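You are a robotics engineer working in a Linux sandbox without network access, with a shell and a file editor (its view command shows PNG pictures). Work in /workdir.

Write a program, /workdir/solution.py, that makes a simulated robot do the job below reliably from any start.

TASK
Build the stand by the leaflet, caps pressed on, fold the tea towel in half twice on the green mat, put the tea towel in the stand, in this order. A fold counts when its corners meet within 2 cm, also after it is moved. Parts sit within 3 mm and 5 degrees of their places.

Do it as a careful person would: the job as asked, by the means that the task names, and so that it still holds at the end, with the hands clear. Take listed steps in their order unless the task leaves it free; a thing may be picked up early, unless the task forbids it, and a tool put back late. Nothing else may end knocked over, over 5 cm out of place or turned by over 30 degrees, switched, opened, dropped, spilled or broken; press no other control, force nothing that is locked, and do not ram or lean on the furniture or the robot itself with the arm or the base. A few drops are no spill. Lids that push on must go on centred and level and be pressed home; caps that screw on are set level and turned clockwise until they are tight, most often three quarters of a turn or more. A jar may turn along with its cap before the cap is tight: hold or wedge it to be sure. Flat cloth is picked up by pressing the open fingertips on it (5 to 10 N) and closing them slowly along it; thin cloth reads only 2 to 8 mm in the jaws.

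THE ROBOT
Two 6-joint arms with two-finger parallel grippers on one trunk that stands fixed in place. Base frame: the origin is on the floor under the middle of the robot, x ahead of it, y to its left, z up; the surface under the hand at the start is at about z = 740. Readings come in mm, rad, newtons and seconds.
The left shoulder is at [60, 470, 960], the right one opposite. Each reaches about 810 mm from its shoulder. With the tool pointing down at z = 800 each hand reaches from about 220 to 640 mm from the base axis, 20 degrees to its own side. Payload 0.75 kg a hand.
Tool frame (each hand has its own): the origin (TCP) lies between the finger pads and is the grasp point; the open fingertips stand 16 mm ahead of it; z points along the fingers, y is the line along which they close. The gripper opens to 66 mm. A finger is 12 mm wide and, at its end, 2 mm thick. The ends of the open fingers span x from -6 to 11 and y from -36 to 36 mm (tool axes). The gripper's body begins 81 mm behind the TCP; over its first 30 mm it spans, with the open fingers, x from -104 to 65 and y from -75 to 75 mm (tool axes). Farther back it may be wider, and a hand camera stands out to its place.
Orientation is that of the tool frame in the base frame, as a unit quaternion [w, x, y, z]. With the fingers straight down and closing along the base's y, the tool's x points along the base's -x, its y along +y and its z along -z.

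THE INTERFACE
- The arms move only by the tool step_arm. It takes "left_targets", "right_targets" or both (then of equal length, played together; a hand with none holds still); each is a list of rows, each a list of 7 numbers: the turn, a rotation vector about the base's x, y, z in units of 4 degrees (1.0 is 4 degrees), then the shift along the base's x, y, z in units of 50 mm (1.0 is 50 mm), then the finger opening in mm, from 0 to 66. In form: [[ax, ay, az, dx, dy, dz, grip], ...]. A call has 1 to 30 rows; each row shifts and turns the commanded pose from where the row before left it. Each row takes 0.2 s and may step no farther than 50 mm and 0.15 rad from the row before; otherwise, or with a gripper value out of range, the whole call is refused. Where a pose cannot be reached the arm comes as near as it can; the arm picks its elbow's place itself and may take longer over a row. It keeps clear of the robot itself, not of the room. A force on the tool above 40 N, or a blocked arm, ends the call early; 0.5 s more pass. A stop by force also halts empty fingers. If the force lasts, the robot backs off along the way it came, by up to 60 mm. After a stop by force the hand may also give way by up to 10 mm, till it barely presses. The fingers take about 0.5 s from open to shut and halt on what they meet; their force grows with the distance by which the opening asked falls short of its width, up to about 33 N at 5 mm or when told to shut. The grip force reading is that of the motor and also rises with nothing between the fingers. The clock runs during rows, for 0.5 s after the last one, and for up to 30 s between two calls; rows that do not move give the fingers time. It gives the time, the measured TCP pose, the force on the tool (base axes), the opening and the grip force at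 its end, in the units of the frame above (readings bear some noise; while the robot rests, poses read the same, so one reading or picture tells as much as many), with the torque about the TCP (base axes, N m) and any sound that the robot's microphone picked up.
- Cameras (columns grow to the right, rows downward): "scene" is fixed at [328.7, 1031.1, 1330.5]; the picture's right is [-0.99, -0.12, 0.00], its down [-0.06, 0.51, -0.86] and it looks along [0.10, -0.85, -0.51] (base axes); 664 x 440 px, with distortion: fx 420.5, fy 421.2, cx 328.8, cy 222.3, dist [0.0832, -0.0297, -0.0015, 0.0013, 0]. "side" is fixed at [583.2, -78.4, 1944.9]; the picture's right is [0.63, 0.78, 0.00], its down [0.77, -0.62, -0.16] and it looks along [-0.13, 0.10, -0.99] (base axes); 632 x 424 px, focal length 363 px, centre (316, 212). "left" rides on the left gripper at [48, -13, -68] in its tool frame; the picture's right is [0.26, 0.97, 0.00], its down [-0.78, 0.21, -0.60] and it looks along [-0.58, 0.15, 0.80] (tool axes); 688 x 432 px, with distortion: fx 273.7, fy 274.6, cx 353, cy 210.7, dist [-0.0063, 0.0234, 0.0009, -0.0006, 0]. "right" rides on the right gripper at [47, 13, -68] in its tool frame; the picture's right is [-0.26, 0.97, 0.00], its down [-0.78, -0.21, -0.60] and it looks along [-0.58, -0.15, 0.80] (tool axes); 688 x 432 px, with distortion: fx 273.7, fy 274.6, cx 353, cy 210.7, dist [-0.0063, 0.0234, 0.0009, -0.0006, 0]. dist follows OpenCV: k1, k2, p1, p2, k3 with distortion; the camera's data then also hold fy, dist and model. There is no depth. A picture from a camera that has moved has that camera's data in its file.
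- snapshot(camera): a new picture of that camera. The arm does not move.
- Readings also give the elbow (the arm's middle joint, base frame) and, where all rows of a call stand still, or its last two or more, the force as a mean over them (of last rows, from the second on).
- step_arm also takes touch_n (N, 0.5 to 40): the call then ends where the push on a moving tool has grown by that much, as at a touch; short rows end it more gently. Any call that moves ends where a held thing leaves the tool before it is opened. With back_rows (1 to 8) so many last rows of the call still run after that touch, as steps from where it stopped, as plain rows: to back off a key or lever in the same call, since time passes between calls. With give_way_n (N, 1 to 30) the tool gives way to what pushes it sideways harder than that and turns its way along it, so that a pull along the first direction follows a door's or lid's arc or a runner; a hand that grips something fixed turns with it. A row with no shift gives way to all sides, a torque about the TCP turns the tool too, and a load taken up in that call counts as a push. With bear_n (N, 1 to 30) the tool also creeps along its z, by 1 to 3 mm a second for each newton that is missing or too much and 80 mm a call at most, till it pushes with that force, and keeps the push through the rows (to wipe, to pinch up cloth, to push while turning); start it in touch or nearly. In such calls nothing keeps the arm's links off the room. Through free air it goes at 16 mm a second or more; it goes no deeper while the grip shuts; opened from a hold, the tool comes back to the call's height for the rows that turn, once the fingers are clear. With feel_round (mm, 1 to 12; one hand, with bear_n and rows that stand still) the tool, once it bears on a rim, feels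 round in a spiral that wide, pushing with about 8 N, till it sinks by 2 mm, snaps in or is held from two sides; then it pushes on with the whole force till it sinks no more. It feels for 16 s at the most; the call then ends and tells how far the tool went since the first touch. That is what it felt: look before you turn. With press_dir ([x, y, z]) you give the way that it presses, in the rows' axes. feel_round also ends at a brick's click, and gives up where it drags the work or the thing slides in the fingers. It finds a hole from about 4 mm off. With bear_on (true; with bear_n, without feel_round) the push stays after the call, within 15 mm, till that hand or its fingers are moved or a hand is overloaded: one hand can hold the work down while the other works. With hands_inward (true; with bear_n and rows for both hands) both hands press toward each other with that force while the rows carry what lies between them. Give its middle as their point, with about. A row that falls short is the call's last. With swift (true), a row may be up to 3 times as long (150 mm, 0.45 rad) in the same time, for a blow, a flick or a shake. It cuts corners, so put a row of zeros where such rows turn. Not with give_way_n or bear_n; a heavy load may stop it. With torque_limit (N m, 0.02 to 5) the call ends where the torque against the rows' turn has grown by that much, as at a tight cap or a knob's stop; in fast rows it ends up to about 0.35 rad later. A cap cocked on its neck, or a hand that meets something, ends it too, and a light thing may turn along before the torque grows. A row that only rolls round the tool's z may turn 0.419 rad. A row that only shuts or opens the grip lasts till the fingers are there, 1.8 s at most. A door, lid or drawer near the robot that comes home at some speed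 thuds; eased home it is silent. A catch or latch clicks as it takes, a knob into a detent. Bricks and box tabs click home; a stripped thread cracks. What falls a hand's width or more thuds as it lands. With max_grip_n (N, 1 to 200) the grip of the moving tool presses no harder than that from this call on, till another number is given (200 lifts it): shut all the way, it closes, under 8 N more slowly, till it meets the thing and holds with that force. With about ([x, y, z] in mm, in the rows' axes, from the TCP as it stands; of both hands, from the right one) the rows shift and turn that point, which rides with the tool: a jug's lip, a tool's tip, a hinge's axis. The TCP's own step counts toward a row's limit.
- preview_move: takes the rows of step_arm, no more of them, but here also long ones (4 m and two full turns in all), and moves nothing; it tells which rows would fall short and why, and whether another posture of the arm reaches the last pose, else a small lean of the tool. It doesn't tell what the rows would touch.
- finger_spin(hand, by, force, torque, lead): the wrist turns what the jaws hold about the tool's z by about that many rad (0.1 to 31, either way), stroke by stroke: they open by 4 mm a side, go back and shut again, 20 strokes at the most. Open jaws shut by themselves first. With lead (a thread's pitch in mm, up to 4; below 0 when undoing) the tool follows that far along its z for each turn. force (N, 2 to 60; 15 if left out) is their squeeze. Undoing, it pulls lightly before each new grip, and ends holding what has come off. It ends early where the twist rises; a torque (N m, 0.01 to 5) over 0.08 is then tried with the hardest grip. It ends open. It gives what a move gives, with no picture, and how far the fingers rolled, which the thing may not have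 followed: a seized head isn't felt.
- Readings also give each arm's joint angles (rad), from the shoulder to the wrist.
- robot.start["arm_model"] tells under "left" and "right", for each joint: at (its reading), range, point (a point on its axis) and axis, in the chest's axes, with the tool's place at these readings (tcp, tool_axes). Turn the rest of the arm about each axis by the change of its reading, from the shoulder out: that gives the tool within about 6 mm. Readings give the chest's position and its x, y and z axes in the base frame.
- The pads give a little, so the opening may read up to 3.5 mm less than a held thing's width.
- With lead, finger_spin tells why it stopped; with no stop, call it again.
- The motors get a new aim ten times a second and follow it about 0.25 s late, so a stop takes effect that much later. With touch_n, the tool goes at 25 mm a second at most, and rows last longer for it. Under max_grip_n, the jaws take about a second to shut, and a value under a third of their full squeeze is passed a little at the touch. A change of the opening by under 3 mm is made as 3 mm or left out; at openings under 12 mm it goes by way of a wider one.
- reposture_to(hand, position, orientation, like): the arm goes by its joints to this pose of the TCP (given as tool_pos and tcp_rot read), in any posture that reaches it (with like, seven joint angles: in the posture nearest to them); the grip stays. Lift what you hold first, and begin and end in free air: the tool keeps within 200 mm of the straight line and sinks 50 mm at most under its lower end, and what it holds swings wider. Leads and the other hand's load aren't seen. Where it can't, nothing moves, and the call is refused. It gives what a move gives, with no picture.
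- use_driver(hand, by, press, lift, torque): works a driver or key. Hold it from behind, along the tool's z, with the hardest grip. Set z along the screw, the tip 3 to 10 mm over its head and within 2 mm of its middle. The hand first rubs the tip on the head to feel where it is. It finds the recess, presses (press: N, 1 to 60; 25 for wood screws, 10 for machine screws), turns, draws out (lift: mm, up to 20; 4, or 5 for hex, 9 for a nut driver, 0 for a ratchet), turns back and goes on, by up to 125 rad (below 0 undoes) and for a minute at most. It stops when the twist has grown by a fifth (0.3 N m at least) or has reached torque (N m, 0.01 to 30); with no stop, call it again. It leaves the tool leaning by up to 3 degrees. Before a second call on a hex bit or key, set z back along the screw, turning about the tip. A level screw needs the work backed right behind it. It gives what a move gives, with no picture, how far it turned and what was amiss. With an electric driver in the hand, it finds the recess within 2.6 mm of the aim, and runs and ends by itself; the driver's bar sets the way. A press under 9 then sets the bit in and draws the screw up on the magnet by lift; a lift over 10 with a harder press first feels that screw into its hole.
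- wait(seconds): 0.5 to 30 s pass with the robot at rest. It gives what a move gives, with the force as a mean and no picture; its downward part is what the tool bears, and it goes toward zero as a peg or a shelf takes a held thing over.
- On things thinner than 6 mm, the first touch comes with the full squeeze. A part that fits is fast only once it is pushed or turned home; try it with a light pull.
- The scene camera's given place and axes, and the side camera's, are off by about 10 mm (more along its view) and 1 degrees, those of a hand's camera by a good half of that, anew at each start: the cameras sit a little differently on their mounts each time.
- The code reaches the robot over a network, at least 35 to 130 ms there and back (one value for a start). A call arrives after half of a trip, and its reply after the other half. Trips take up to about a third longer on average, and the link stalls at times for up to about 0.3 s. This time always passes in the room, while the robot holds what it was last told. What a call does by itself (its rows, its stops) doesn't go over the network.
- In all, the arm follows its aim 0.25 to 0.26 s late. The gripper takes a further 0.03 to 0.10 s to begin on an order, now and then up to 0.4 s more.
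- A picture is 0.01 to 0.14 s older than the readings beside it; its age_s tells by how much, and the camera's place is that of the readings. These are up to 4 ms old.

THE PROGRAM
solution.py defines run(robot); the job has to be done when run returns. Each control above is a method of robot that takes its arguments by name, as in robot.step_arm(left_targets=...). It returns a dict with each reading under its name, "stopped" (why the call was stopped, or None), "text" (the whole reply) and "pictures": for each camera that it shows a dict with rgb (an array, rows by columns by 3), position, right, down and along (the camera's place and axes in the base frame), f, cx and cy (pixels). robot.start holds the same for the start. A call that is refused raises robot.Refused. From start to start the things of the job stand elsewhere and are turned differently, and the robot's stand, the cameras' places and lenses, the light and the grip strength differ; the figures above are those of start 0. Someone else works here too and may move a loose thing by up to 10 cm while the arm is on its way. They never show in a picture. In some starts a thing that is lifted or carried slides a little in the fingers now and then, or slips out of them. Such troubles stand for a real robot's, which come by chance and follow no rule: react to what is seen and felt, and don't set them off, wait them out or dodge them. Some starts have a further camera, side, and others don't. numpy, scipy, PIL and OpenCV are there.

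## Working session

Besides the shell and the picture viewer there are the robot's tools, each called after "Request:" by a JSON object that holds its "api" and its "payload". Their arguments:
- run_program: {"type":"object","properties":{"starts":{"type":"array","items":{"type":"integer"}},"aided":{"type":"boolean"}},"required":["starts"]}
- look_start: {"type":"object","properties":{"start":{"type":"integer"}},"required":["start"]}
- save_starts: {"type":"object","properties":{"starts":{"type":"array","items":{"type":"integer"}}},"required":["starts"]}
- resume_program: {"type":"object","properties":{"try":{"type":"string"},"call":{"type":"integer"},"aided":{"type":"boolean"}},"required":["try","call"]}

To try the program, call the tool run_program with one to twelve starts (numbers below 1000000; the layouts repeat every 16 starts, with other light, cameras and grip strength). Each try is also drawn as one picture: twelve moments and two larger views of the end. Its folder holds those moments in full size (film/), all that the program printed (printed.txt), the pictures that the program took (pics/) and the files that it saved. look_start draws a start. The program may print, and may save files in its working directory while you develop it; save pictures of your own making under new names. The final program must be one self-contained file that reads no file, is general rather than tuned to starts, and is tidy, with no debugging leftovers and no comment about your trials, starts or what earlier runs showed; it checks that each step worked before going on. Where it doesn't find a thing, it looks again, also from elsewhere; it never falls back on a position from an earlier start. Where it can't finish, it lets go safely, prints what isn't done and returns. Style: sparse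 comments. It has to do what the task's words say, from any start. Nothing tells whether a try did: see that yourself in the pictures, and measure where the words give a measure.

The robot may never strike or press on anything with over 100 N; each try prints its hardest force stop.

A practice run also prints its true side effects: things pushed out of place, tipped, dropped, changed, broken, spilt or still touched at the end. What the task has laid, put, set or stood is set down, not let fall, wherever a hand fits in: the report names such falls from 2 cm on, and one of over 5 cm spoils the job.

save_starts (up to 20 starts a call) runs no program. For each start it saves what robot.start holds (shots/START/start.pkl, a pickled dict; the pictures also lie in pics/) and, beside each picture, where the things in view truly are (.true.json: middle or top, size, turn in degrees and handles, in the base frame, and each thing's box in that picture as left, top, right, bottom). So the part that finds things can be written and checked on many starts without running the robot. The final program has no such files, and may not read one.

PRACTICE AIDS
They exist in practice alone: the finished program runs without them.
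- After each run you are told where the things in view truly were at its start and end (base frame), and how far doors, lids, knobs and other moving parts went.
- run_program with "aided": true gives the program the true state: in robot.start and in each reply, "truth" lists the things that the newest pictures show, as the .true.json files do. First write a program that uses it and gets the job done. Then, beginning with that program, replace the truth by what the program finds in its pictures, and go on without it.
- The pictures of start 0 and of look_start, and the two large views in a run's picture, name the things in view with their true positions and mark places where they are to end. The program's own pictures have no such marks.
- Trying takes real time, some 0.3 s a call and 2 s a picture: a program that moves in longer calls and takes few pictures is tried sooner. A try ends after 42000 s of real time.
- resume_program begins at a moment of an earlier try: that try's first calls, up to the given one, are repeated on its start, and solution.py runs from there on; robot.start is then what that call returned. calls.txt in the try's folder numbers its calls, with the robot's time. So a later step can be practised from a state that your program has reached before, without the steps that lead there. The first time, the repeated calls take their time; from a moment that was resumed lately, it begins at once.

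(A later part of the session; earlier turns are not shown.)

Request:
{"api": "run_program", "payload": {"starts": [294,295,296,297,298,299,300,301,302,303,304,305], "aided": true}}

```text
start 294: the program ran to its end; ended at 1827 s after 1110 calls; force stops 0; side effects: none; picture: runs/149_start294/film.png
truly, at the start (base frame, mm): stand middle [431.0, -323.0, 779.0], turned -76.0 degrees; long slat middle [296.0, 456.0, 754.0], turned -89.0 degrees; long slat middle [339.0, 457.0, 754.0], turned -89.0 degrees; long slat middle [382.0, 378.0, 754.0], turned 90.0 degrees; long slat middle [424.0, 458.0, 754.0], turned -89.0 degrees; short slat middle [467.0, 499.0, 754.0], turned -89.0 degrees; short slat middle [513.0, 545.0, 754.0], turned 90.0 degrees; short slat middle [552.0, 500.0, 754.0], turned -89.0 degrees; short slat middle [674.0, 524.0, 745.0], turned 80.0 degrees; price board middle [431.0, -323.0, 778.0], turned -76.0 degrees; dowel cap middle [503.0, 283.0, 751.0], turned 13.0 degrees; dowel cap middle [606.0, 349.0, 758.0], turned -93.0 degrees; tea towel middle [361.0, 25.0, 740.0], its own corners [[247.0, 251.0, 741.0], [213.0, -147.0, 708.0], [467.0, -194.0, 741.0], [520.0, 204.0, 741.0]], 100% lying open; green mat top [435.0, 30.0, 740.0], turned -90.0 degrees; stand top [431.0, -323.0, 752.0], turned -76.0 degrees
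truly, at the end (base frame, mm): stand middle [428.0, -324.0, 779.0], turned -76.0 degrees; long slat middle [454.0, -421.0, 757.0], turned -165.0 degrees; long slat middle [404.0, -227.0, 757.0], turned -166.0 degrees; long slat middle [454.0, -420.0, 779.0], turned 14.0 degrees; long slat middle [403.0, -227.0, 779.0], turned -166.0 degrees; short slat middle [554.0, -292.0, 768.0], turned -75.0 degrees; short slat middle [303.0, -357.0, 768.0], turned 104.0 degrees; short slat middle [554.0, -292.0, 790.0], turned -76.0 degrees; short slat middle [301.0, -356.0, 790.0], turned 104.0 degrees; price board middle [553.0, -292.0, 822.0], turned -76.0 degrees; dowel cap middle [327.0, -454.0, 806.0], turned 6.0 degrees; dowel cap middle [277.0, -260.0, 806.0], turned -151.0 degrees; tea towel middle [438.0, -331.0, 758.0], its own corners [[329.0, -290.0, 753.0], [337.0, -293.0, 764.0], [329.0, -286.0, 757.0], [335.0, -290.0, 755.0]], 26% lying open; green mat top [435.0, 30.0, 740.0], turned -90.0 degrees; stand top [428.0, -324.0, 752.0], turned -76.0 degrees; slat board middle [446.0, 459.0, 744.0], turned -89.0 degrees

start 295: the program ran to its end; ended at 1575 s after 950 calls; force stops 0; side effects: none; picture: runs/149_start295/film.png
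truly, at the start (base frame, mm): stand middle [449.0, -460.0, 779.0], turned -70.0 degrees; long slat middle [282.0, 308.0, 754.0], turned -89.0 degrees; long slat middle [325.0, 309.0, 754.0], turned -89.0 degrees; long slat middle [368.0, 309.0, 754.0], turned -89.0 degrees; long slat middle [411.0, 310.0, 754.0], turned -89.0 degrees; short slat middle [453.0, 350.0, 754.0], turned -89.0 degrees; short slat middle [496.0, 351.0, 754.0], turned -89.0 degrees; short slat middle [539.0, 351.0, 754.0], turned -89.0 degrees; short slat middle [745.0, 324.0, 745.0], turned -96.0 degrees; price board middle [449.0, -460.0, 778.0], turned -70.0 degrees; dowel cap middle [508.0, 181.0, 758.0], turned -2.0 degrees; dowel cap middle [688.0, 157.0, 749.0], turned 123.0 degrees; tea towel middle [411.0, -118.0, 741.0], its own corners [[320.0, 117.0, 741.0], [229.0, -273.0, 741.0], [496.0, -346.0, 741.0], [588.0, 44.0, 741.0]], 100% lying open; green mat top [435.0, -120.0, 740.0], turned -90.0 degrees; stand top [449.0, -460.0, 752.0], turned -70.0 degrees; slat board middle [432.0, 310.0, 744.0], turned -89.0 degrees
truly, at the end (base frame, mm): stand middle [441.0, -456.0, 779.0], turned -67.0 degrees; long slat middle [480.0, -549.0, 757.0], turned -157.0 degrees; long slat middle [403.0, -364.0, 757.0], turned -157.0 degrees; long slat middle [480.0, -549.0, 779.0], turned -157.0 degrees; long slat middle [403.0, -363.0, 779.0], turned -157.0 degrees; short slat middle [560.0, -406.0, 768.0], turned -67.0 degrees; short slat middle [320.0, -506.0, 768.0], turned 113.0 degrees; short slat middle [560.0, -406.0, 790.0], turned -67.0 degrees; short slat middle [320.0, -506.0, 790.0], turned 113.0 degrees; price board middle [561.0, -407.0, 822.0], turned -67.0 degrees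; dowel cap middle [359.0, -599.0, 806.0], turned -107.0 degrees; dowel cap middle [282.0, -414.0, 806.0], turned 44.0 degrees; tea towel middle [444.0, -456.0, 758.0], its own corners [[328.0, -432.0, 753.0], [341.0, -430.0, 765.0], [334.0, -427.0, 758.0], [333.0, -432.0, 755.0]], 26% lying open; green mat top [435.0, -120.0, 740.0], turned -90.0 degrees; stand top [441.0, -456.0, 752.0], turned -67.0 degrees; slat board middle [432.0, 310.0, 744.0], turned -89.0 degrees

start 296: the program ran to its end; ended at 1636 s after 1005 calls; force stops 0; side effects: none; picture: runs/149_start296/film.png
truly, at the start (base frame, mm): stand middle [429.0, -386.0, 779.0], turned -69.0 degrees; long slat middle [285.0, 395.0, 754.0], turned -90.0 degrees; long slat middle [328.0, 395.0, 754.0], turned -90.0 degrees; long slat middle [731.0, 380.0, 745.0], turned 57.0 degrees; long slat middle [413.0, 395.0, 754.0], turned -90.0 degrees; short slat middle [456.0, 435.0, 754.0], turned -90.0 degrees; short slat middle [500.0, 463.0, 754.0], turned -95.0 degrees; short slat middle [542.0, 435.0, 754.0], turned -90.0 degrees; short slat middle [585.0, 435.0, 754.0], turned -90.0 degrees; price board middle [429.0, -386.0, 778.0], turned -69.0 degrees; dowel cap middle [480.0, 270.0, 758.0], turned -90.0 degrees; dowel cap middle [523.0, 274.0, 758.0], turned 10.0 degrees; tea towel middle [408.0, -51.0, 741.0], its own corners [[208.0, 103.0, 737.0], [332.0, -279.0, 741.0], [599.0, -202.0, 741.0], [474.0, 179.0, 741.0]], 100% lying open; green mat top [435.0, -20.0, 740.0], turned -90.0 degrees; stand top [429.0, -386.0, 752.0], turned -69.0 degrees; slat board middle [435.0, 395.0, 744.0], turned -90.0 degrees
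truly, at the end (base frame, mm): stand middle [423.0, -386.0, 779.0], turned -68.0 degrees; long slat middle [461.0, -479.0, 757.0], turned -157.0 degrees; long slat middle [386.0, -293.0, 757.0], turned -157.0 degrees; long slat middle [386.0, -294.0, 779.0], turned -157.0 degrees; long slat middle [461.0, -479.0, 779.0], turned -157.0 degrees; short slat middle [544.0, -336.0, 768.0], turned -68.0 degrees; short slat middle [303.0, -436.0, 768.0], turned -67.0 degrees; short slat middle [544.0, -337.0, 790.0], turned -68.0 degrees; short slat middle [302.0, -436.0, 790.0], turned -68.0 degrees; price board middle [544.0, -338.0, 822.0], turned -68.0 degrees; dowel cap middle [341.0, -528.0, 806.0], turned 170.0 degrees; dowel cap middle [265.0, -343.0, 806.0], turned -49.0 degrees; tea towel middle [426.0, -390.0, 759.0], its own corners [[311.0, -361.0, 753.0], [321.0, -361.0, 766.0], [317.0, -359.0, 758.0], [323.0, -359.0, 755.0]], 25% lying open; green mat top [435.0, -20.0, 740.0], turned -90.0 degrees; stand top [423.0, -386.0, 752.0], turned -68.0 degrees; slat board middle [435.0, 395.0, 744.0], turned -90.0 degrees

start 297: the program ran to its end; ended at 2091 s after 1244 calls; force stops 0; side effects: none; picture: runs/149_start297/film.png
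truly, at the start (base frame, mm): stand middle [501.0, -383.0, 779.0], turned -77.0 degrees; long slat middle [338.0, 394.0, 754.0], turned -93.0 degrees; long slat middle [381.0, 392.0, 754.0], turned -93.0 degrees; long slat middle [423.0, 390.0, 754.0], turned -93.0 degrees; long slat middle [466.0, 388.0, 754.0], turned -93.0 degrees; short slat middle [511.0, 426.0, 754.0], turned -93.0 degrees; short slat middle [754.0, 363.0, 745.0], turned 103.0 degrees; short slat middle [596.0, 421.0, 754.0], turned -93.0 degrees; short slat middle [639.0, 419.0, 754.0], turned -93.0 degrees; price board middle [501.0, -383.0, 778.0], turned -77.0 degrees; dowel cap middle [548.0, 357.0, 758.0], turned 177.0 degrees; dowel cap middle [642.0, 241.0, 758.0], turned -170.0 degrees; tea towel middle [525.0, -4.0, 741.0], its own corners [[364.0, 190.0, 741.0], [401.0, -208.0, 741.0], [677.0, -194.0, 741.0], [640.0, 206.0, 741.0]], 100% lying open; green mat top [485.0, -20.0, 740.0], turned -90.0 degrees; stand top [501.0, -383.0, 752.0], turned -77.0 degrees; slat board middle [488.0, 387.0, 744.0], turned -93.0 degrees
truly, at the end (base frame, mm): stand middle [500.0, -384.0, 779.0], turned -77.0 degrees; long slat middle [524.0, -481.0, 757.0], turned -167.0 degrees; long slat middle [478.0, -287.0, 757.0], turned -167.0 degrees; long slat middle [524.0, -482.0, 779.0], turned -167.0 degrees; long slat middle [478.0, -287.0, 779.0], turned -167.0 degrees; short slat middle [628.0, -355.0, 768.0], turned -77.0 degrees; short slat middle [373.0, -414.0, 790.0], turned 103.0 degrees; short slat middle [375.0, -414.0, 768.0], turned -77.0 degrees; short slat middle [626.0, -354.0, 790.0], turned -77.0 degrees; price board middle [626.0, -354.0, 822.0], turned -77.0 degrees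; dowel cap middle [351.0, -317.0, 806.0], turned 117.0 degrees; dowel cap middle [397.0, -511.0, 806.0], turned 103.0 degrees; tea towel middle [509.0, -386.0, 757.0], its own corners [[401.0, -346.0, 753.0], [409.0, -340.0, 763.0], [402.0, -340.0, 756.0], [405.0, -346.0, 755.0]], 27% lying open; green mat top [485.0, -20.0, 740.0], turned -90.0 degrees; stand top [500.0, -384.0, 752.0], turned -77.0 degrees; slat board middle [488.0, 387.0, 744.0], turned -93.0 degrees

start 298: the program ran to its end; ended at 1703 s after 1048 calls; force stops 0; side effects: none; picture: runs/149_start298/film.png
truly, at the start (base frame, mm): stand middle [441.0, -409.0, 779.0], turned -89.0 degrees; long slat middle [285.0, 395.0, 754.0], turned -90.0 degrees; long slat middle [328.0, 395.0, 754.0], turned -90.0 degrees; long slat middle [371.0, 395.0, 754.0], turned -90.0 degrees; long slat middle [413.0, 395.0, 754.0], turned -90.0 degrees; short slat middle [456.0, 435.0, 754.0], turned -90.0 degrees; short slat middle [499.0, 435.0, 754.0], turned -90.0 degrees; short slat middle [630.0, 238.0, 753.0], turned -7.0 degrees; short slat middle [728.0, 476.0, 745.0], turned -80.0 degrees; price board middle [441.0, -409.0, 778.0], turned -89.0 degrees; dowel cap middle [480.0, 270.0, 758.0], turned -90.0 degrees; dowel cap middle [655.0, 333.0, 749.0], turned 128.0 degrees; tea towel middle [415.0, -22.0, 741.0], its own corners [[251.0, 170.0, 741.0], [294.0, -228.0, 741.0], [570.0, -210.0, 741.0], [528.0, 189.0, 741.0]], 100% lying open; green mat top [435.0, -20.0, 740.0], turned -90.0 degrees; stand top [441.0, -409.0, 752.0], turned -89.0 degrees; slat board middle [435.0, 395.0, 744.0], turned -90.0 degrees
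truly, at the end (base frame, mm): stand middle [428.0, -406.0, 779.0], turned -86.0 degrees; long slat middle [435.0, -505.0, 757.0], turned -176.0 degrees; long slat middle [422.0, -306.0, 757.0], turned -176.0 degrees; long slat middle [435.0, -506.0, 779.0], turned -176.0 degrees; long slat middle [422.0, -305.0, 779.0], turned -176.0 degrees; short slat middle [557.0, -398.0, 768.0], turned -86.0 degrees; short slat middle [298.0, -414.0, 768.0], turned -86.0 degrees; short slat middle [558.0, -397.0, 790.0], turned -86.0 degrees; short slat middle [297.0, -414.0, 790.0], turned -86.0 degrees; price board middle [558.0, -397.0, 822.0], turned -86.0 degrees; dowel cap middle [305.0, -515.0, 806.0], turned 172.0 degrees; dowel cap middle [291.0, -315.0, 806.0], turned 59.0 degrees; tea towel middle [433.0, -410.0, 757.0], its own corners [[331.0, -350.0, 753.0], [341.0, -354.0, 762.0], [334.0, -353.0, 757.0], [335.0, -353.0, 755.0]], 26% lying open; green mat top [435.0, -20.0, 740.0], turned -90.0 degrees; stand top [428.0, -406.0, 752.0], turned -86.0 degrees; slat board middle [435.0, 395.0, 744.0], turned -90.0 degrees

start 299: the program ran to its end; ended at 2176 s after 1299 calls; force stops 0; side effects: none; picture: runs/149_start299/film.png
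truly, at the start (base frame, mm): stand middle [446.0, -311.0, 779.0], turned -92.0 degrees; long slat middle [307.0, 431.0, 754.0], turned -80.0 degrees; long slat middle [349.0, 439.0, 754.0], turned -80.0 degrees; long slat middle [391.0, 447.0, 754.0], turned -80.0 degrees; long slat middle [433.0, 454.0, 754.0], turned -80.0 degrees; short slat middle [468.0, 502.0, 754.0], turned -80.0 degrees; short slat middle [510.0, 509.0, 754.0], turned -80.0 degrees; short slat middle [552.0, 517.0, 754.0], turned -80.0 degrees; short slat middle [639.0, 469.0, 751.0], turned -72.0 degrees; price board middle [446.0, -311.0, 778.0], turned -92.0 degrees; dowel cap middle [578.0, 361.0, 758.0], turned 63.0 degrees; dowel cap middle [614.0, 301.0, 749.0], turned -111.0 degrees; tea towel middle [456.0, 2.0, 741.0], its own corners [[274.0, 176.0, 741.0], [357.0, -210.0, 762.0], [628.0, -169.0, 741.0], [547.0, 223.0, 741.0]], 100% lying open; green mat top [435.0, 30.0, 740.0], turned -90.0 degrees; stand top [446.0, -311.0, 752.0], turned -92.0 degrees; slat board middle [455.0, 458.0, 744.0], turned -80.0 degrees
truly, at the end (base frame, mm): stand middle [434.0, -310.0, 779.0], turned -90.0 degrees; long slat middle [435.0, -411.0, 757.0], turned -180.0 degrees; long slat middle [435.0, -209.0, 757.0], turned 180.0 degrees; long slat middle [434.0, -411.0, 779.0], turned -180.0 degrees; long slat middle [435.0, -209.0, 779.0], turned 180.0 degrees; short slat middle [564.0, -310.0, 768.0], turned -90.0 degrees; short slat middle [304.0, -310.0, 768.0], turned -90.0 degrees; short slat middle [564.0, -311.0, 790.0], turned -90.0 degrees; short slat middle [303.0, -310.0, 790.0], turned -90.0 degrees; price board middle [564.0, -310.0, 822.0], turned -90.0 degrees; dowel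 cap middle [304.0, -210.0, 806.0], turned 2.0 degrees; dowel cap middle [304.0, -410.0, 806.0], turned 165.0 degrees; tea towel middle [448.0, -319.0, 758.0], its own corners [[352.0, -256.0, 753.0], [358.0, -253.0, 764.0], [348.0, -257.0, 757.0], [354.0, -258.0, 755.0]], 26% lying open; green mat top [435.0, 30.0, 740.0], turned -90.0 degrees; stand top [434.0, -310.0, 752.0], turned -90.0 degrees; slat board middle [455.0, 458.0, 744.0], turned -80.0 degrees

start 300: the program ran to its end; ended at 1919 s after 1289 calls; force stops 0; side effects: stand slat2 on the floor; picture: runs/149_start300/film.png
truly, at the start (base frame, mm): stand middle [481.0, -457.0, 779.0], turned -79.0 degrees; long slat middle [315.0, 302.0, 745.0], turned 96.0 degrees; long slat middle [391.0, 348.0, 754.0], turned -82.0 degrees; long slat middle [434.0, 354.0, 754.0], turned -82.0 degrees; long slat middle [476.0, 360.0, 754.0], turned -82.0 degrees; short slat middle [513.0, 406.0, 754.0], turned -82.0 degrees; short slat middle [555.0, 412.0, 754.0], turned -82.0 degrees; short slat middle [597.0, 418.0, 754.0], turned -82.0 degrees; short slat middle [680.0, 393.0, 751.0], turned -69.0 degrees; price board middle [481.0, -457.0, 778.0], turned -79.0 degrees; dowel cap middle [575.0, 238.0, 758.0], turned -51.0 degrees; dowel cap middle [651.0, 239.0, 758.0], turned 46.0 degrees; tea towel middle [481.0, -37.0, 741.0], its own corners [[408.0, 201.0, 757.0], [288.0, -178.0, 741.0], [550.0, -270.0, 741.0], [668.0, 111.0, 741.0]], 100% lying open; green mat top [485.0, -70.0, 740.0], turned -90.0 degrees; stand top [481.0, -457.0, 752.0], turned -79.0 degrees
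truly, at the end (base frame, mm): stand middle [479.0, -457.0, 779.0], turned -79.0 degrees; long slat middle [498.0, -555.0, 757.0], turned 11.0 degrees; long slat middle [461.0, -358.0, 757.0], turned -169.0 degrees; long slat middle [186.0, -317.0, 5.0], turned -106.0 degrees; long slat middle [499.0, -554.0, 779.0], turned -169.0 degrees; short slat middle [607.0, -433.0, 768.0], turned -79.0 degrees; short slat middle [351.0, -481.0, 768.0], turned 101.0 degrees; short slat middle [597.0, 418.0, 754.0], turned -82.0 degrees; short slat middle [680.0, 393.0, 751.0], turned -69.0 degrees; price board middle [515.0, -643.0, 766.0], turned -169.0 degrees; dowel cap middle [575.0, 238.0, 758.0], turned -51.0 degrees; dowel cap middle [651.0, 239.0, 758.0], turned 46.0 degrees; tea towel middle [497.0, -44.0, 741.0], its own corners [[357.0, 164.0, 741.0], [358.0, -236.0, 741.0], [630.0, -247.0, 741.0], [630.0, 150.0, 741.0]], 100% lying open; green mat top [485.0, -70.0, 740.0], turned -90.0 degrees; stand top [479.0, -457.0, 752.0], turned -79.0 degrees; slat board middle [497.0, 363.0, 744.0], turned -82.0 degrees
Stopped at part 6 of the stand: no long slat was found. Not done: part 6 of the stand, part 7 of the stand, part 8 of the stand, part 9 of the stand, cap 1, cap 2, the first fold, the second fold, smoothing the hem, matching the corners, putting the towel in the stand, tidying it there, final.

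start 301: the program ran to its end; ended at 1622 s after 987 calls; force stops 0; side effects: none; picture: runs/149_start301/film.png
truly, at the start (base frame, mm): stand middle [410.0, -343.0, 779.0], turned -89.0 degrees; long slat middle [281.0, 477.0, 754.0], turned -93.0 degrees; long slat middle [324.0, 475.0, 754.0], turned -93.0 degrees; long slat middle [367.0, 472.0, 754.0], turned -93.0 degrees; long slat middle [409.0, 470.0, 754.0], turned -93.0 degrees; short slat middle [746.0, 437.0, 745.0], turned 68.0 degrees; short slat middle [497.0, 506.0, 754.0], turned -93.0 degrees; short slat middle [539.0, 504.0, 754.0], turned -93.0 degrees; short slat middle [582.0, 502.0, 754.0], turned -93.0 degrees; price board middle [410.0, -343.0, 778.0], turned -89.0 degrees; dowel cap middle [452.0, 323.0, 758.0], turned -36.0 degrees; dowel cap middle [568.0, 324.0, 758.0], turned 119.0 degrees; tea towel middle [412.0, -16.0, 741.0], its own corners [[233.0, 162.0, 741.0], [308.0, -231.0, 742.0], [582.0, -190.0, 741.0], [507.0, 205.0, 741.0]], 100% lying open; green mat top [435.0, 30.0, 740.0], turned -90.0 degrees; stand top [410.0, -343.0, 752.0], turned -89.0 degrees; slat board middle [431.0, 469.0, 744.0], turned -93.0 degrees
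truly, at the end (base frame, mm): stand middle [395.0, -352.0, 779.0], turned -84.0 degrees; long slat middle [407.0, -451.0, 757.0], turned -174.0 degrees; long slat middle [385.0, -253.0, 757.0], turned -174.0 degrees; long slat middle [407.0, -451.0, 779.0], turned -174.0 degrees; long slat middle [385.0, -252.0, 779.0], turned -174.0 degrees; short slat middle [265.0, -366.0, 790.0], turned -84.0 degrees; short slat middle [525.0, -338.0, 768.0], turned -83.0 degrees; short slat middle [265.0, -366.0, 768.0], turned -84.0 degrees; short slat middle [525.0, -337.0, 790.0], turned -84.0 degrees; price board middle [524.0, -338.0, 822.0], turned -84.0 degrees; dowel cap middle [277.0, -466.0, 806.0], turned -133.0 degrees; dowel cap middle [255.0, -267.0, 806.0], turned 66.0 degrees; tea towel middle [401.0, -358.0, 758.0], its own corners [[298.0, -304.0, 753.0], [307.0, -304.0, 763.0], [299.0, -307.0, 757.0], [302.0, -304.0, 755.0]], 26% lying open; green mat top [435.0, 30.0, 740.0], turned -90.0 degrees; stand top [395.0, -352.0, 752.0], turned -84.0 degrees; slat board middle [431.0, 469.0, 744.0], turned -93.0 degrees

start 302: the program ran to its end; ended at 1839 s after 1086 calls; force stops 0; side effects: none; picture: runs/149_start302/film.png
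truly, at the start (base frame, mm): stand middle [426.0, -362.0, 779.0], turned -79.0 degrees; long slat middle [308.0, 405.0, 755.0], turned -89.0 degrees; long slat middle [351.0, 406.0, 754.0], turned -90.0 degrees; long slat middle [394.0, 351.0, 754.0], turned -89.0 degrees; long slat middle [436.0, 406.0, 754.0], turned -90.0 degrees; short slat middle [479.0, 447.0, 754.0], turned -90.0 degrees; short slat middle [521.0, 447.0, 754.0], turned -90.0 degrees; short slat middle [564.0, 448.0, 754.0], turned -90.0 degrees; short slat middle [603.0, 493.0, 754.0], turned -91.0 degrees; price board middle [426.0, -362.0, 778.0], turned -79.0 degrees; dowel cap middle [503.0, 300.0, 758.0], turned 128.0 degrees; dowel cap middle [581.0, 303.0, 758.0], turned -156.0 degrees; tea towel middle [418.0, 38.0, 741.0], its own corners [[313.0, 266.0, 750.0], [246.0, -128.0, 741.0], [517.0, -184.0, 741.0], [583.0, 211.0, 741.0]], 100% lying open; green mat top [435.0, -20.0, 740.0], turned -90.0 degrees; stand top [426.0, -362.0, 752.0], turned -79.0 degrees; slat board middle [458.0, 407.0, 744.0], turned -90.0 degrees
truly, at the end (base frame, mm): stand middle [414.0, -359.0, 779.0], turned -77.0 degrees; long slat middle [437.0, -456.0, 757.0], turned -167.0 degrees; long slat middle [392.0, -261.0, 757.0], turned -167.0 degrees; long slat middle [436.0, -456.0, 779.0], turned -167.0 degrees; long slat middle [393.0, -260.0, 779.0], turned -167.0 degrees; short slat middle [541.0, -329.0, 768.0], turned -77.0 degrees; short slat middle [288.0, -386.0, 768.0], turned -77.0 degrees; short slat middle [542.0, -331.0, 790.0], turned -77.0 degrees; short slat middle [287.0, -388.0, 790.0], turned -77.0 degrees; price board middle [541.0, -330.0, 822.0], turned -77.0 degrees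; dowel cap middle [310.0, -485.0, 806.0], turned 31.0 degrees; dowel cap middle [266.0, -290.0, 806.0], turned 141.0 degrees; tea towel middle [423.0, -361.0, 758.0], its own corners [[315.0, -318.0, 753.0], [323.0, -321.0, 765.0], [311.0, -323.0, 759.0], [319.0, -323.0, 755.0]], 26% lying open; green mat top [435.0, -20.0, 740.0], turned -90.0 degrees; stand top [414.0, -359.0, 752.0], turned -77.0 degrees; slat board middle [458.0, 407.0, 744.0], turned -90.0 degrees

start 303: the program ran to its end; ended at 1848 s after 1074 calls; force stops 0; side effects: none; picture: runs/149_start303/film.png
truly, at the start (base frame, mm): stand middle [499.0, -368.0, 779.0], turned -113.0 degrees; long slat middle [344.0, 441.0, 754.0], turned -88.0 degrees; long slat middle [387.0, 443.0, 754.0], turned -88.0 degrees; long slat middle [429.0, 444.0, 754.0], turned -88.0 degrees; long slat middle [472.0, 445.0, 754.0], turned -88.0 degrees; short slat middle [514.0, 486.0, 754.0], turned -88.0 degrees; short slat middle [557.0, 487.0, 754.0], turned -88.0 degrees; short slat middle [604.0, 345.0, 754.0], turned -86.0 degrees; short slat middle [642.0, 490.0, 754.0], turned -88.0 degrees; price board middle [499.0, -368.0, 778.0], turned -113.0 degrees; dowel cap middle [540.0, 296.0, 758.0], turned -163.0 degrees; dowel cap middle [734.0, 379.0, 749.0], turned -129.0 degrees; tea towel middle [481.0, -11.0, 741.0], its own corners [[366.0, 214.0, 741.0], [316.0, -185.0, 741.0], [590.0, -229.0, 741.0], [640.0, 169.0, 741.0]], 100% lying open; green mat top [485.0, 30.0, 740.0], turned -90.0 degrees; stand top [499.0, -368.0, 752.0], turned -113.0 degrees; slat board middle [494.0, 446.0, 744.0], turned -88.0 degrees
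truly, at the end (base frame, mm): stand middle [488.0, -366.0, 779.0], turned -112.0 degrees; long slat middle [452.0, -458.0, 757.0], turned 158.0 degrees; long slat middle [527.0, -273.0, 757.0], turned 158.0 degrees; long slat middle [451.0, -459.0, 779.0], turned 158.0 degrees; long slat middle [526.0, -273.0, 779.0], turned 158.0 degrees; short slat middle [609.0, -415.0, 768.0], turned -112.0 degrees; short slat middle [367.0, -317.0, 768.0], turned -112.0 degrees; short slat middle [610.0, -414.0, 790.0], turned -112.0 degrees; short slat middle [367.0, -317.0, 790.0], turned -112.0 degrees; price board middle [609.0, -415.0, 822.0], turned -112.0 degrees; dowel cap middle [331.0, -410.0, 806.0], turned 125.0 degrees; dowel cap middle [405.0, -225.0, 806.0], turned 168.0 degrees; tea towel middle [495.0, -379.0, 758.0], its own corners [[426.0, -294.0, 753.0], [433.0, -281.0, 764.0], [431.0, -280.0, 755.0], [430.0, -305.0, 755.0]], 27% lying open; green mat top [485.0, 30.0, 740.0], turned -90.0 degrees; stand top [488.0, -366.0, 752.0], turned -112.0 degrees; slat board middle [494.0, 446.0, 744.0], turned -88.0 degrees

start 304: the program ran to its end; ended at 1920 s after 1176 calls; force stops 0; side effects: none; picture: runs/149_start304/film.png
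truly, at the start (base frame, mm): stand middle [499.0, -344.0, 779.0], turned -98.0 degrees; long slat middle [328.0, 432.0, 754.0], turned -87.0 degrees; long slat middle [371.0, 435.0, 754.0], turned -87.0 degrees; long slat middle [414.0, 437.0, 754.0], turned -87.0 degrees; long slat middle [457.0, 440.0, 754.0], turned -87.0 degrees; short slat middle [497.0, 482.0, 754.0], turned -87.0 degrees; short slat middle [540.0, 484.0, 754.0], turned -87.0 degrees; short slat middle [583.0, 486.0, 754.0], turned -87.0 degrees; short slat middle [628.0, 520.0, 754.0], turned 86.0 degrees; price board middle [499.0, -344.0, 778.0], turned -98.0 degrees; dowel cap middle [514.0, 295.0, 758.0], turned -160.0 degrees; dowel cap middle [628.0, 310.0, 758.0], turned -46.0 degrees; tea towel middle [433.0, 32.0, 741.0], its own corners [[327.0, 261.0, 741.0], [262.0, -134.0, 733.0], [532.0, -190.0, 741.0], [599.0, 205.0, 741.0]], 100% lying open; green mat top [485.0, 30.0, 740.0], turned -90.0 degrees; stand top [499.0, -344.0, 752.0], turned -98.0 degrees; slat board middle [478.0, 441.0, 744.0], turned -87.0 degrees
truly, at the end (base frame, mm): stand middle [492.0, -345.0, 779.0], turned -97.0 degrees; long slat middle [479.0, -444.0, 757.0], turned 173.0 degrees; long slat middle [506.0, -245.0, 757.0], turned 173.0 degrees; long slat middle [480.0, -445.0, 779.0], turned 173.0 degrees; long slat middle [506.0, -245.0, 779.0], turned 173.0 degrees; short slat middle [622.0, -362.0, 768.0], turned -97.0 degrees; short slat middle [364.0, -328.0, 768.0], turned -97.0 degrees; short slat middle [622.0, -361.0, 790.0], turned -97.0 degrees; short slat middle [363.0, -327.0, 790.0], turned 83.0 degrees; price board middle [622.0, -361.0, 822.0], turned -97.0 degrees; dowel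 cap middle [351.0, -427.0, 806.0], turned 126.0 degrees; dowel cap middle [376.0, -229.0, 806.0], turned -100.0 degrees; tea towel middle [502.0, -356.0, 758.0], its own corners [[414.0, -287.0, 753.0], [420.0, -276.0, 762.0], [415.0, -275.0, 756.0], [423.0, -291.0, 755.0]], 26% lying open; green mat top [485.0, 30.0, 740.0], turned -90.0 degrees; stand top [492.0, -345.0, 752.0], turned -97.0 degrees; slat board middle [478.0, 441.0, 744.0], turned -87.0 degrees

start 305: the program ran to its end; ended at 1908 s after 1158 calls; force stops 0; side effects: none; picture: runs/149_start305/film.png
truly, at the start (base frame, mm): stand middle [416.0, -447.0, 779.0], turned -88.0 degrees; long slat middle [296.0, 313.0, 755.0], turned -88.0 degrees; long slat middle [339.0, 314.0, 755.0], turned -88.0 degrees; long slat middle [381.0, 316.0, 755.0], turned -88.0 degrees; long slat middle [424.0, 317.0, 755.0], turned -88.0 degrees; short slat middle [466.0, 358.0, 755.0], turned -88.0 degrees; short slat middle [746.0, 321.0, 745.0], turned 77.0 degrees; short slat middle [554.0, 219.0, 755.0], turned -89.0 degrees; short slat middle [638.0, 433.0, 745.0], turned -80.0 degrees; price board middle [416.0, -447.0, 778.0], turned -88.0 degrees; dowel cap middle [470.0, 206.0, 759.0], turned -132.0 degrees; dowel cap middle [596.0, 245.0, 759.0], turned -10.0 degrees; tea towel middle [420.0, -58.0, 741.0], its own corners [[224.0, 101.0, 741.0], [339.0, -283.0, 741.0], [607.0, -213.0, 741.0], [492.0, 171.0, 740.0]], 100% lying open; green mat top [435.0, -70.0, 740.0], turned -90.0 degrees; stand top [416.0, -447.0, 752.0], turned -88.0 degrees; slat board middle [446.0, 317.0, 745.0], turned -88.0 degrees
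truly, at the end (base frame, mm): stand middle [407.0, -445.0, 779.0], turned -87.0 degrees; long slat middle [413.0, -546.0, 779.0], turned -177.0 degrees; long slat middle [414.0, -546.0, 757.0], turned -176.0 degrees; long slat middle [402.0, -345.0, 757.0], turned -176.0 degrees; long slat middle [401.0, -346.0, 779.0], turned -176.0 degrees; short slat middle [537.0, -439.0, 768.0], turned -86.0 degrees; short slat middle [277.0, -454.0, 790.0], turned 93.0 degrees; short slat middle [278.0, -454.0, 768.0], turned -87.0 degrees; short slat middle [537.0, -438.0, 790.0], turned -87.0 degrees; price board middle [537.0, -438.0, 822.0], turned -87.0 degrees; dowel cap middle [283.0, -553.0, 806.0], turned 121.0 degrees; dowel cap middle [272.0, -353.0, 806.0], turned -68.0 degrees; tea towel middle [411.0, -449.0, 758.0], its own corners [[308.0, -390.0, 753.0], [323.0, -392.0, 764.0], [314.0, -390.0, 759.0], [313.0, -390.0, 755.0]], 25% lying open; green mat top [435.0, -70.0, 740.0], turned -90.0 degrees; stand top [407.0, -445.0, 752.0], turned -87.0 degrees; slat board middle [444.0, 316.0, 744.0], turned -89.0 degrees
```

```bash
cd /workdir; cd dev && python3 t103.py laid1,done,jogged,stowed,final 149 | tail -30; python3 t134.py 149; grep -a -E "TROUBLE|passed its limit|thud" ../runs/149*/log.txt | cut -c1-200
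```

```text
294 |L   7  -8 R  10   0 |s   6  12  -3 e  -1   1 -13 z 7 w21:43 |s   5  10  10 e  -0   3  -2 z 8 w13:41 |s  -3   3  -7 e  -7  -2 -13 z10 w18:41 |s  -1   4  -4 e  -6  -1  -7 z11 w14:41
295 |L   3  -2 R  16   6 |s   3   8  -4 e  -4 -10 -26 z 9 w28:41 |s   2   7  -4 e   3   3  -4 z13 w15:43 |s  -0   3  -0 e  -6  -6 -21 z-1 w21:41 |s  -2   3  -2 e  -5  -7 -13 z12 w18:41
296 |L   2  -4 R   8   3 |s   1  11   3 e  -3 -13 -22 z10 w24:41 |s   3  12   5 e  -2  -5  -7 z11 w14:41 |s  -2   1  -2 e -14 -13 -25 z13 w28:41 |s  -2   0  -3 e -12  -6 -10 z13 w16:41
297 |L   4  -3 R  15   7 |s   4   9 -10 e  -2 -12 -22 z12 w27:41 |s   3   8   4 e   2  -3  -1 z 7 w 9:31 |s   0   6   3 e  -3  -2 -14 z 9 w17:41 |s  -1   6   5 e  -4  -2  -9 z10 w14:41
298 |L   3  -6 R   7   0 |s   3   6  -0 e  -6 -10 -29 z 8 w30:41 |s   2   1   1 e  -1   4  -2 z 8 w 8:41 |s  -6 -12 -12 e  -5  -3 -16 z 9 w22:41 |s  -3  -3  -4 e  -4  -3 -10 z 9 w14:41
299 |L   9  -8 R  13  -1 |s  11  15   8 e  -1  -6 -36 z11 w38:41 |s   6  10   2 e   3   4  -9 z11 w16:43 |s  -5  -5 -12 e  -7  -5 -25 z12 w30:41 |s  -2  -1   3 e  -2   4  -6 z11 w13:41
301 |L   2  -8 R   9  -1 |s   3   7   1 e  -4  -6 -28 z 9 w29:41 |s  -3   3   0 e   6  10   0 z11 w13:43 |s  -7  -8  -9 e  -4  -2 -22 z12 w27:41 |s  -0  -3  -1 e  -4  -1  -9 z10 w13:41
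302 |L   1  -7 R  11  -1 |s   1   6  -1 e  -5 -10 -34 z 9 w35:41 |s   0   1  -7 e   5  13   7 z 8 w14:31 |s  -3  -9  -6 e -11  -6 -26 z10 w29:41 |s  -6  -4  -5 e  -3   5  -7 z12 w15:41
303 |L   1  -3 R  13   5 |s  -0   4 -12 e  -3  -7 -17 z 8 w22:41 |s  -0   4   2 e  -2  -0  -6 z10 w12:41 |s  -8  16  16 e -14  -8 -15 z 9 w25:42 |s  -8  15  15 e  -8   1  -1 z11 w26:42
304 |L   3  -5 R   8   1 |s   1   3  -1 e  -4  -4 -22 z 7 w23:41 |s  -0   3   1 e  -1   4  -3 z11 w11:41 |s  -3  10  11 e -13  -4 -16 z10 w22:41 |s  -2  12  12 e -10   1  -4 z 9 w18:32
305 |L   4   0 R   5   3 |s   4   9   4 e  -2 -13 -27 z 8 w29:41 |s   3   7   3 e  -0  -2  -7 z11 w14:41 |s   3   5  12 e  -8 -10 -25 z12 w30:41 |s   0   0  -2 e  -5  -6 -15 z11 w19:41
294  [14/14 e-1,1,-13 w21] [16/1 e-1,-0,-16 w21] [2/2 e-0,3,-2 w13] || [10/9 e-7,-2,-13 w17] [4/8 e-6,-1,-7 w14]
295  [26/10 e-4,-10,-26 w28] [14/10 e2,2,-8 w17] [6/10 e3,3,-4 w15] || [12/17 e-6,-8,-18 w27] [12/1 e-5,-8,-18 w22] [8/2 e-5,-7,-13 w18]
296  [16/4 e-3,-13,-22 w24] [0/5 e-2,-5,-7 w14] || [18/6 e-15,-13,-25 w28] [0/5 e-12,-6,-10 w16]
297  [20/14 e-2,-12,-22 w27] [20/2 e-3,-13,-22 w24] [2/3 e2,-3,-1 w9] || [10/1 e-4,-3,-13 w16] [6/1 e-4,-2,-9 w14]
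298  [24/4 e-6,-10,-29 w30] [16/5 e-1,1,-17 w19] [12/3 e-0,3,-9 w13] [2/2 e-1,4,-2 w8] || [14/11 e-6,-5,-17 w22] [14/2 e-6,-5,-17 w19] [4/5 e-4,-3,-10 w14]
299  [32/6 e-1,-6,-36 w38] [20/10 e3,2,-18 w25] [22/9 e3,2,-21 w26] [10/10 e3,4,-9 w16] || [22/12 e-6,-4,-25 w30] [24/1 e-8,-6,-27 w30] [14/0 e-1,3,-11 w16] [14/1 e-2,2,-13 w18] [6/1 e-2,4,-6 w13]
300 
301  [24/5 e-4,-6,-28 w29] [16/6 e7,9,-9 w19] [8/5 e6,10,0 w13] || [16/12 e-4,-3,-22 w27] [14/1 e-5,-4,-22 w26] [2/1 e-4,-1,-9 w13]
302  [30/8 e-5,-10,-34 w35] [16/10 e2,-0,-16 w20] [14/10 e5,11,-4 w17] [2/11 e5,13,7 w14] || [10/24 e-3,5,-8 w29] [10/2 e-3,5,-6 w13] [8/3 e-3,5,-7 w15]
303  [16/14 e-3,-7,-17 w22] [16/2 e-5,-8,-20 w23] [4/2 e-2,-0,-6 w12] || [10/1 e-14,-8,-14 w24] [-0/0 e-8,1,-1 w26]
304  [18/4 e-4,-4,-22 w23] [12/4 e0,3,-8 w14] [6/3 e-1,4,-3 w11] || [14/2 e-13,-4,-16 w21] [2/2 e-10,1,-4 w18]
305  [24/4 e-2,-13,-27 w29] [4/4 e-0,-2,-7 w14] || [22/7 e-8,-11,-26 w29] [6/6 e-5,-6,-15 w19]
../runs/149_start294/log.txt:TROUBLE 578 a move was stopped: stopped in row 6 (left hand): the held thing left the tool; the commanded pose is now the measured one | add fetch_and_mount pass_slat hand
../runs/149_start296/log.txt:TROUBLE 197 the left hand missed a long slat | add fetch_and_mount pass_slat hand_over take
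../runs/149_start297/log.txt:TROUBLE 210 the right hand missed a long slat | add fetch_and_mount take_to_mount take
../runs/149_start297/log.txt:TROUBLE 414 a move was stopped: stopped in row 5 (left hand): the held thing left the tool; the commanded pose is now the measured one | add fetch_and_mount pass_slat hand
../runs/149_start297/log.txt:TROUBLE 538 a move was stopped: stopped in row 5 (left hand): the held thing left the tool; the commanded pose is now the measured one | add fetch_and_mount pass_slat hand
../runs/149_start297/log.txt:TROUBLE 729 a move was stopped: stopped in row 6 (left hand): the held thing left the tool; the commanded pose is now the measured one | add fetch_and_mount pass_slat hand
../runs/149_start299/log.txt:TROUBLE 670 a move was stopped: stopped in row 5 (right hand): the held thing left the tool; the commanded pose is now the measured one | add fetch_and_mount mount check_s
../runs/149_start299/log.txt:TROUBLE 1248 the corners of the towel do not meet | match_again even_out
../runs/149_start300/log.txt:   SOUND 401 heard: thud, thud
../runs/149_start300/log.txt:TROUBLE 402 a move was stopped: stopped in row 6 (right hand): the held thing left the tool; the commanded pose is now the measured one | add fetch_and_mount mount check_s
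../runs/149_start300/log.txt:TROUBLE 550 the right hand missed a long slat | add fetch_and_mount take_to_mount take
../runs/149_start300/log.txt:TROUBLE 693 no long slat was found | add fetch_and_mount pass_slat
../runs/149_start300/log.txt:TROUBLE 779 no long slat was found | add fetch_and_mount pass_slat
../runs/149_start300/log.txt:TROUBLE 863 no long slat was found | add fetch_and_mount pass_slat
../runs/149_start300/log.txt:TROUBLE 947 no long slat was found | add fetch_and_mount pass_slat
../runs/149_start300/log.txt:TROUBLE 1031 no long slat was found | add fetch_and_mount pass_slat
../runs/149_start300/log.txt:TROUBLE 1118 no long slat was found | add fetch_and_mount pass_slat
../runs/149_start300/log.txt:TROUBLE 1202 no long slat was found | add fetch_and_mount pass_slat
../runs/149_start300/log.txt:TROUBLE 1286 no long slat was found | add fetch_and_mount pass_slat
../runs/149_start303/log.txt:   SOUND 209 heard: thud
../runs/149_start303/log.txt:TROUBLE 210 a move was stopped: stopped in row 6 (right hand): the held thing left the tool; the commanded pose is now the measured one | add fetch_and_mount mount check_s
../runs/149_start303/log.txt:   SOUND 361 heard: thud
../runs/149_start303/log.txt:TROUBLE 362 a move was stopped: stopped in row 7 (right hand): the held thing left the tool; the commanded pose is now the measured one | add fetch_and_mount mount check_s
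../runs/149_start304/log.txt:TROUBLE 175 a move was stopped: stopped in row 5 (left hand): the held thing left the tool; the commanded pose is now the measured one | add fetch_and_mount pass_slat hand
../runs/149_start304/log.txt:TROUBLE 244 the hand was stopped above the stand | add fetch_and_mount mount home_in
../runs/149_start304/log.txt:   SOUND 321 heard: thud
../runs/149_start304/log.txt:TROUBLE 322 a move was stopped: stopped in row 6 (right hand): the held thing left the tool; the commanded pose is now the measured one | add fetch_and_mount mount check_s
../runs/149_start305/log.txt:TROUBLE 318 the left hand missed a short slat | add fetch_and_mount pass_slat hand_over take
```

```bash
cd /workdir/runs && grep -a -n -B8 -A14 "TROUBLE 402" 149_start300/log.txt | cut -c1-200; sed -n 396,406p 149_start300/calls.txt | cut -c1-220; cd ../dev; python3 t126.py 149_start300 2>&1 | tail -20 | cut -c1-200
```

```text
212-TAKE left long slat 17.0 [ 0.41  0.77 19.84] [-0.  0.]
213-   shot 393 right bar t 661.6 [344.1  -24.97 868.79]
214-BAR long slat [323.29 -20.49 741.18] -89.66 0.97 1
215-TAKE right long slat 17.0 [-1.17 -0.79 18.95] [-0.  0.]
216-   shot 400 right ref t 670.7 [322.56 -21.56 760.14]
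217-HELD [-1.17  0.23 18.98] 0.19 [-0.35 -0.  ] 0.9762335
218-   SOUND 401 heard: thud, thud
219-   STOP stopped in row 6 (right hand): the held thing left the tool; the commanded pose is now the measured one []
220:TROUBLE 402 a move was stopped: stopped in row 6 (right hand): the held thing left the tool; the commanded pose is now the measured one | add fetch_and_mount mount check_stand look travel move mov
221-PEEK 403 trouble [[357,164,741],[358,-236,741],[630,-247,741],[630,150,741]] gaps [273,-14,0] [272,-11,0]
222-   shot 411 right stand t 683.4 [ 338.87 -425.71  944.85]
223-   shot 413 right stand t 687.2 [ 582.29 -532.84  941.8 ]
224-STAND [ 468.86 -465.28  749.81] 10.54 0.6818971 moved [-0.9   0.18 -0.32] [-0.02 -0.    0.  ]
225-BUILT 4 1.0 0.22 call 413 False
226-   shot 415 left survey t 689.1 [ 310.25  419.75 1045.48]
227-   shot 417 left survey t 691.1 [ 421.26  330.65 1043.18]
228-   shot 419 left survey t 693.1 [ 530.56  430.11 1044.57]
229-   shot 421 left survey t 695.0 [ 583.73  356.72 1038.72]
230-   shot 423 left survey t 696.6 [ 638.51  403.65 1021.59]
231-   shot 425 left survey t 699.4 [ 513.77  164.23 1035.14]
232-   shot 427 left survey t 701.4 [ 395.62  130.69 1046.13]
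233-   shot 429 left survey t 703.6 [ 225.94  130.48 1046.81]
234-   shot 432 right survey t 710.6 [ 512.76 -166.27 1034.67]
396 667.6 s step_arm
397 668.8 s step_arm
398 669.8 s step_arm
399 670.7 s step_arm
400 670.8 s snapshot
401 673.0 s step_arm
402 673.8 s reposture_to
403 673.8 s snapshot
404 674.6 s reposture_to
405 675.4 s step_arm
406 676.1 s step_arm
4 cal ('long ', (391, 348, 754), -82.0)
4 cal ('long ', (434, 354, 754), -82.0)
4 cal ('long ', (476, 360, 754), -82.0)
4 cal ('short', (513, 406, 754), -82.0)
4 cal ('short', (555, 412, 754), -82.0)
4 cal ('short', (597, 418, 754), -82.0)
4 cal ('short', (680, 393, 751), -69.0)
158 bar ('long ', (327, -18, 745), 91.0)
188 stand ('long ', (500, -555, 757), 11.0)
206 bar ('long ', (328, -18, 745), -89.0)
289 stand ('long ', (461, -358, 757), -169.0)
306 bar ('short', (325, -16, 745), -89.0)
334 stand ('short', (607, -432, 768), -79.0)
352 bar ('short', (328, -16, 745), -89.0)
376 stand ('short', (352, -482, 768), 101.0)
411 stand ('long ', (186, -317, 5), -106.0)
537 stand ('short', (351, -482, 768), 101.0)
556 stand ('long ', (329, -75, 745), -88.0)
674 engaged ('short', (607, -433, 768), -79.0)
681 stand ('long ', (499, -554, 779), -169.0)
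```

```bash
cd /workdir/runs && python3 - <<'E'
import glob,re,numpy as np
M=[];C=[]
for f in sorted(glob.glob('1[2-4]*/log.txt')):
    for l in open(f,errors='ignore'):
        if l.startswith('STAND'):
            v=[float(x) for x in re.search(r'moved \[(.*?)\]',l)[1].split()]
            if np.hypot(*v[:2])>20: M.append((f[:12],v[:2]))
        if l.startswith('   check'):
            s=float(l.split()[1]); v=[float(x) for x in re.search(r'\[(.*?)\]',l)[1].split()]; C.append([s,*v[:2]])
print(len(M),M[:30]); C=np.array(C); d=np.hypot(C[:,1],C[:,2]); print(len(C),np.percentile(C[:,0],[1,5,50]),np.percentile(d,[50,90,99,100]),np.median(C,0),(C[:,0]<0.5).mean(),(d>2).mean())
E
grep -a -h "left the tool" 1[3-4]*/log.txt | grep -a TROUBLE | sed -E 's/.*\((left|right) hand\).*\| /\1 /' | cut -c1-80 | sort | uniq -c; grep -n "WOOD_TOP\b.*=\|RED_TOP.*=" ../src/*.py | head -3
```

```text
0 []
1768 [0.67372708 0.72818395 0.86168568] [0.39338272 0.85756019 1.53448872 2.22445499] [0.86168568 0.1        0.09      ] 0.0022624434389140274 0.0022624434389140274
     13 left add fetch_and_mount pass_slat hand_over lay_on_swap put travel move move_to
      4 left add pass_slat hand_over lay_on_swap put travel move move_together
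      1 left add pass_slat lay_on_swap put travel move move_together
      1 right add fetch_and_mount lay_on_swap put travel move move_together
     20 right add fetch_and_mount mount check_stand look travel move move_together
      1 right add lay_on_swap put travel move move_together
      8 right add mount check_stand look travel move move_together
      1 right add mount travel move move_together
      1 right add pass_slat lay_on_swap put travel move move_together
../src/e_find.py:7:DOWEL_X, DOWEL_Y, DOWEL, RED_TOP, WOOD_TOP = 130.0, 100.0, 3.95, 55.0, 67.0
```

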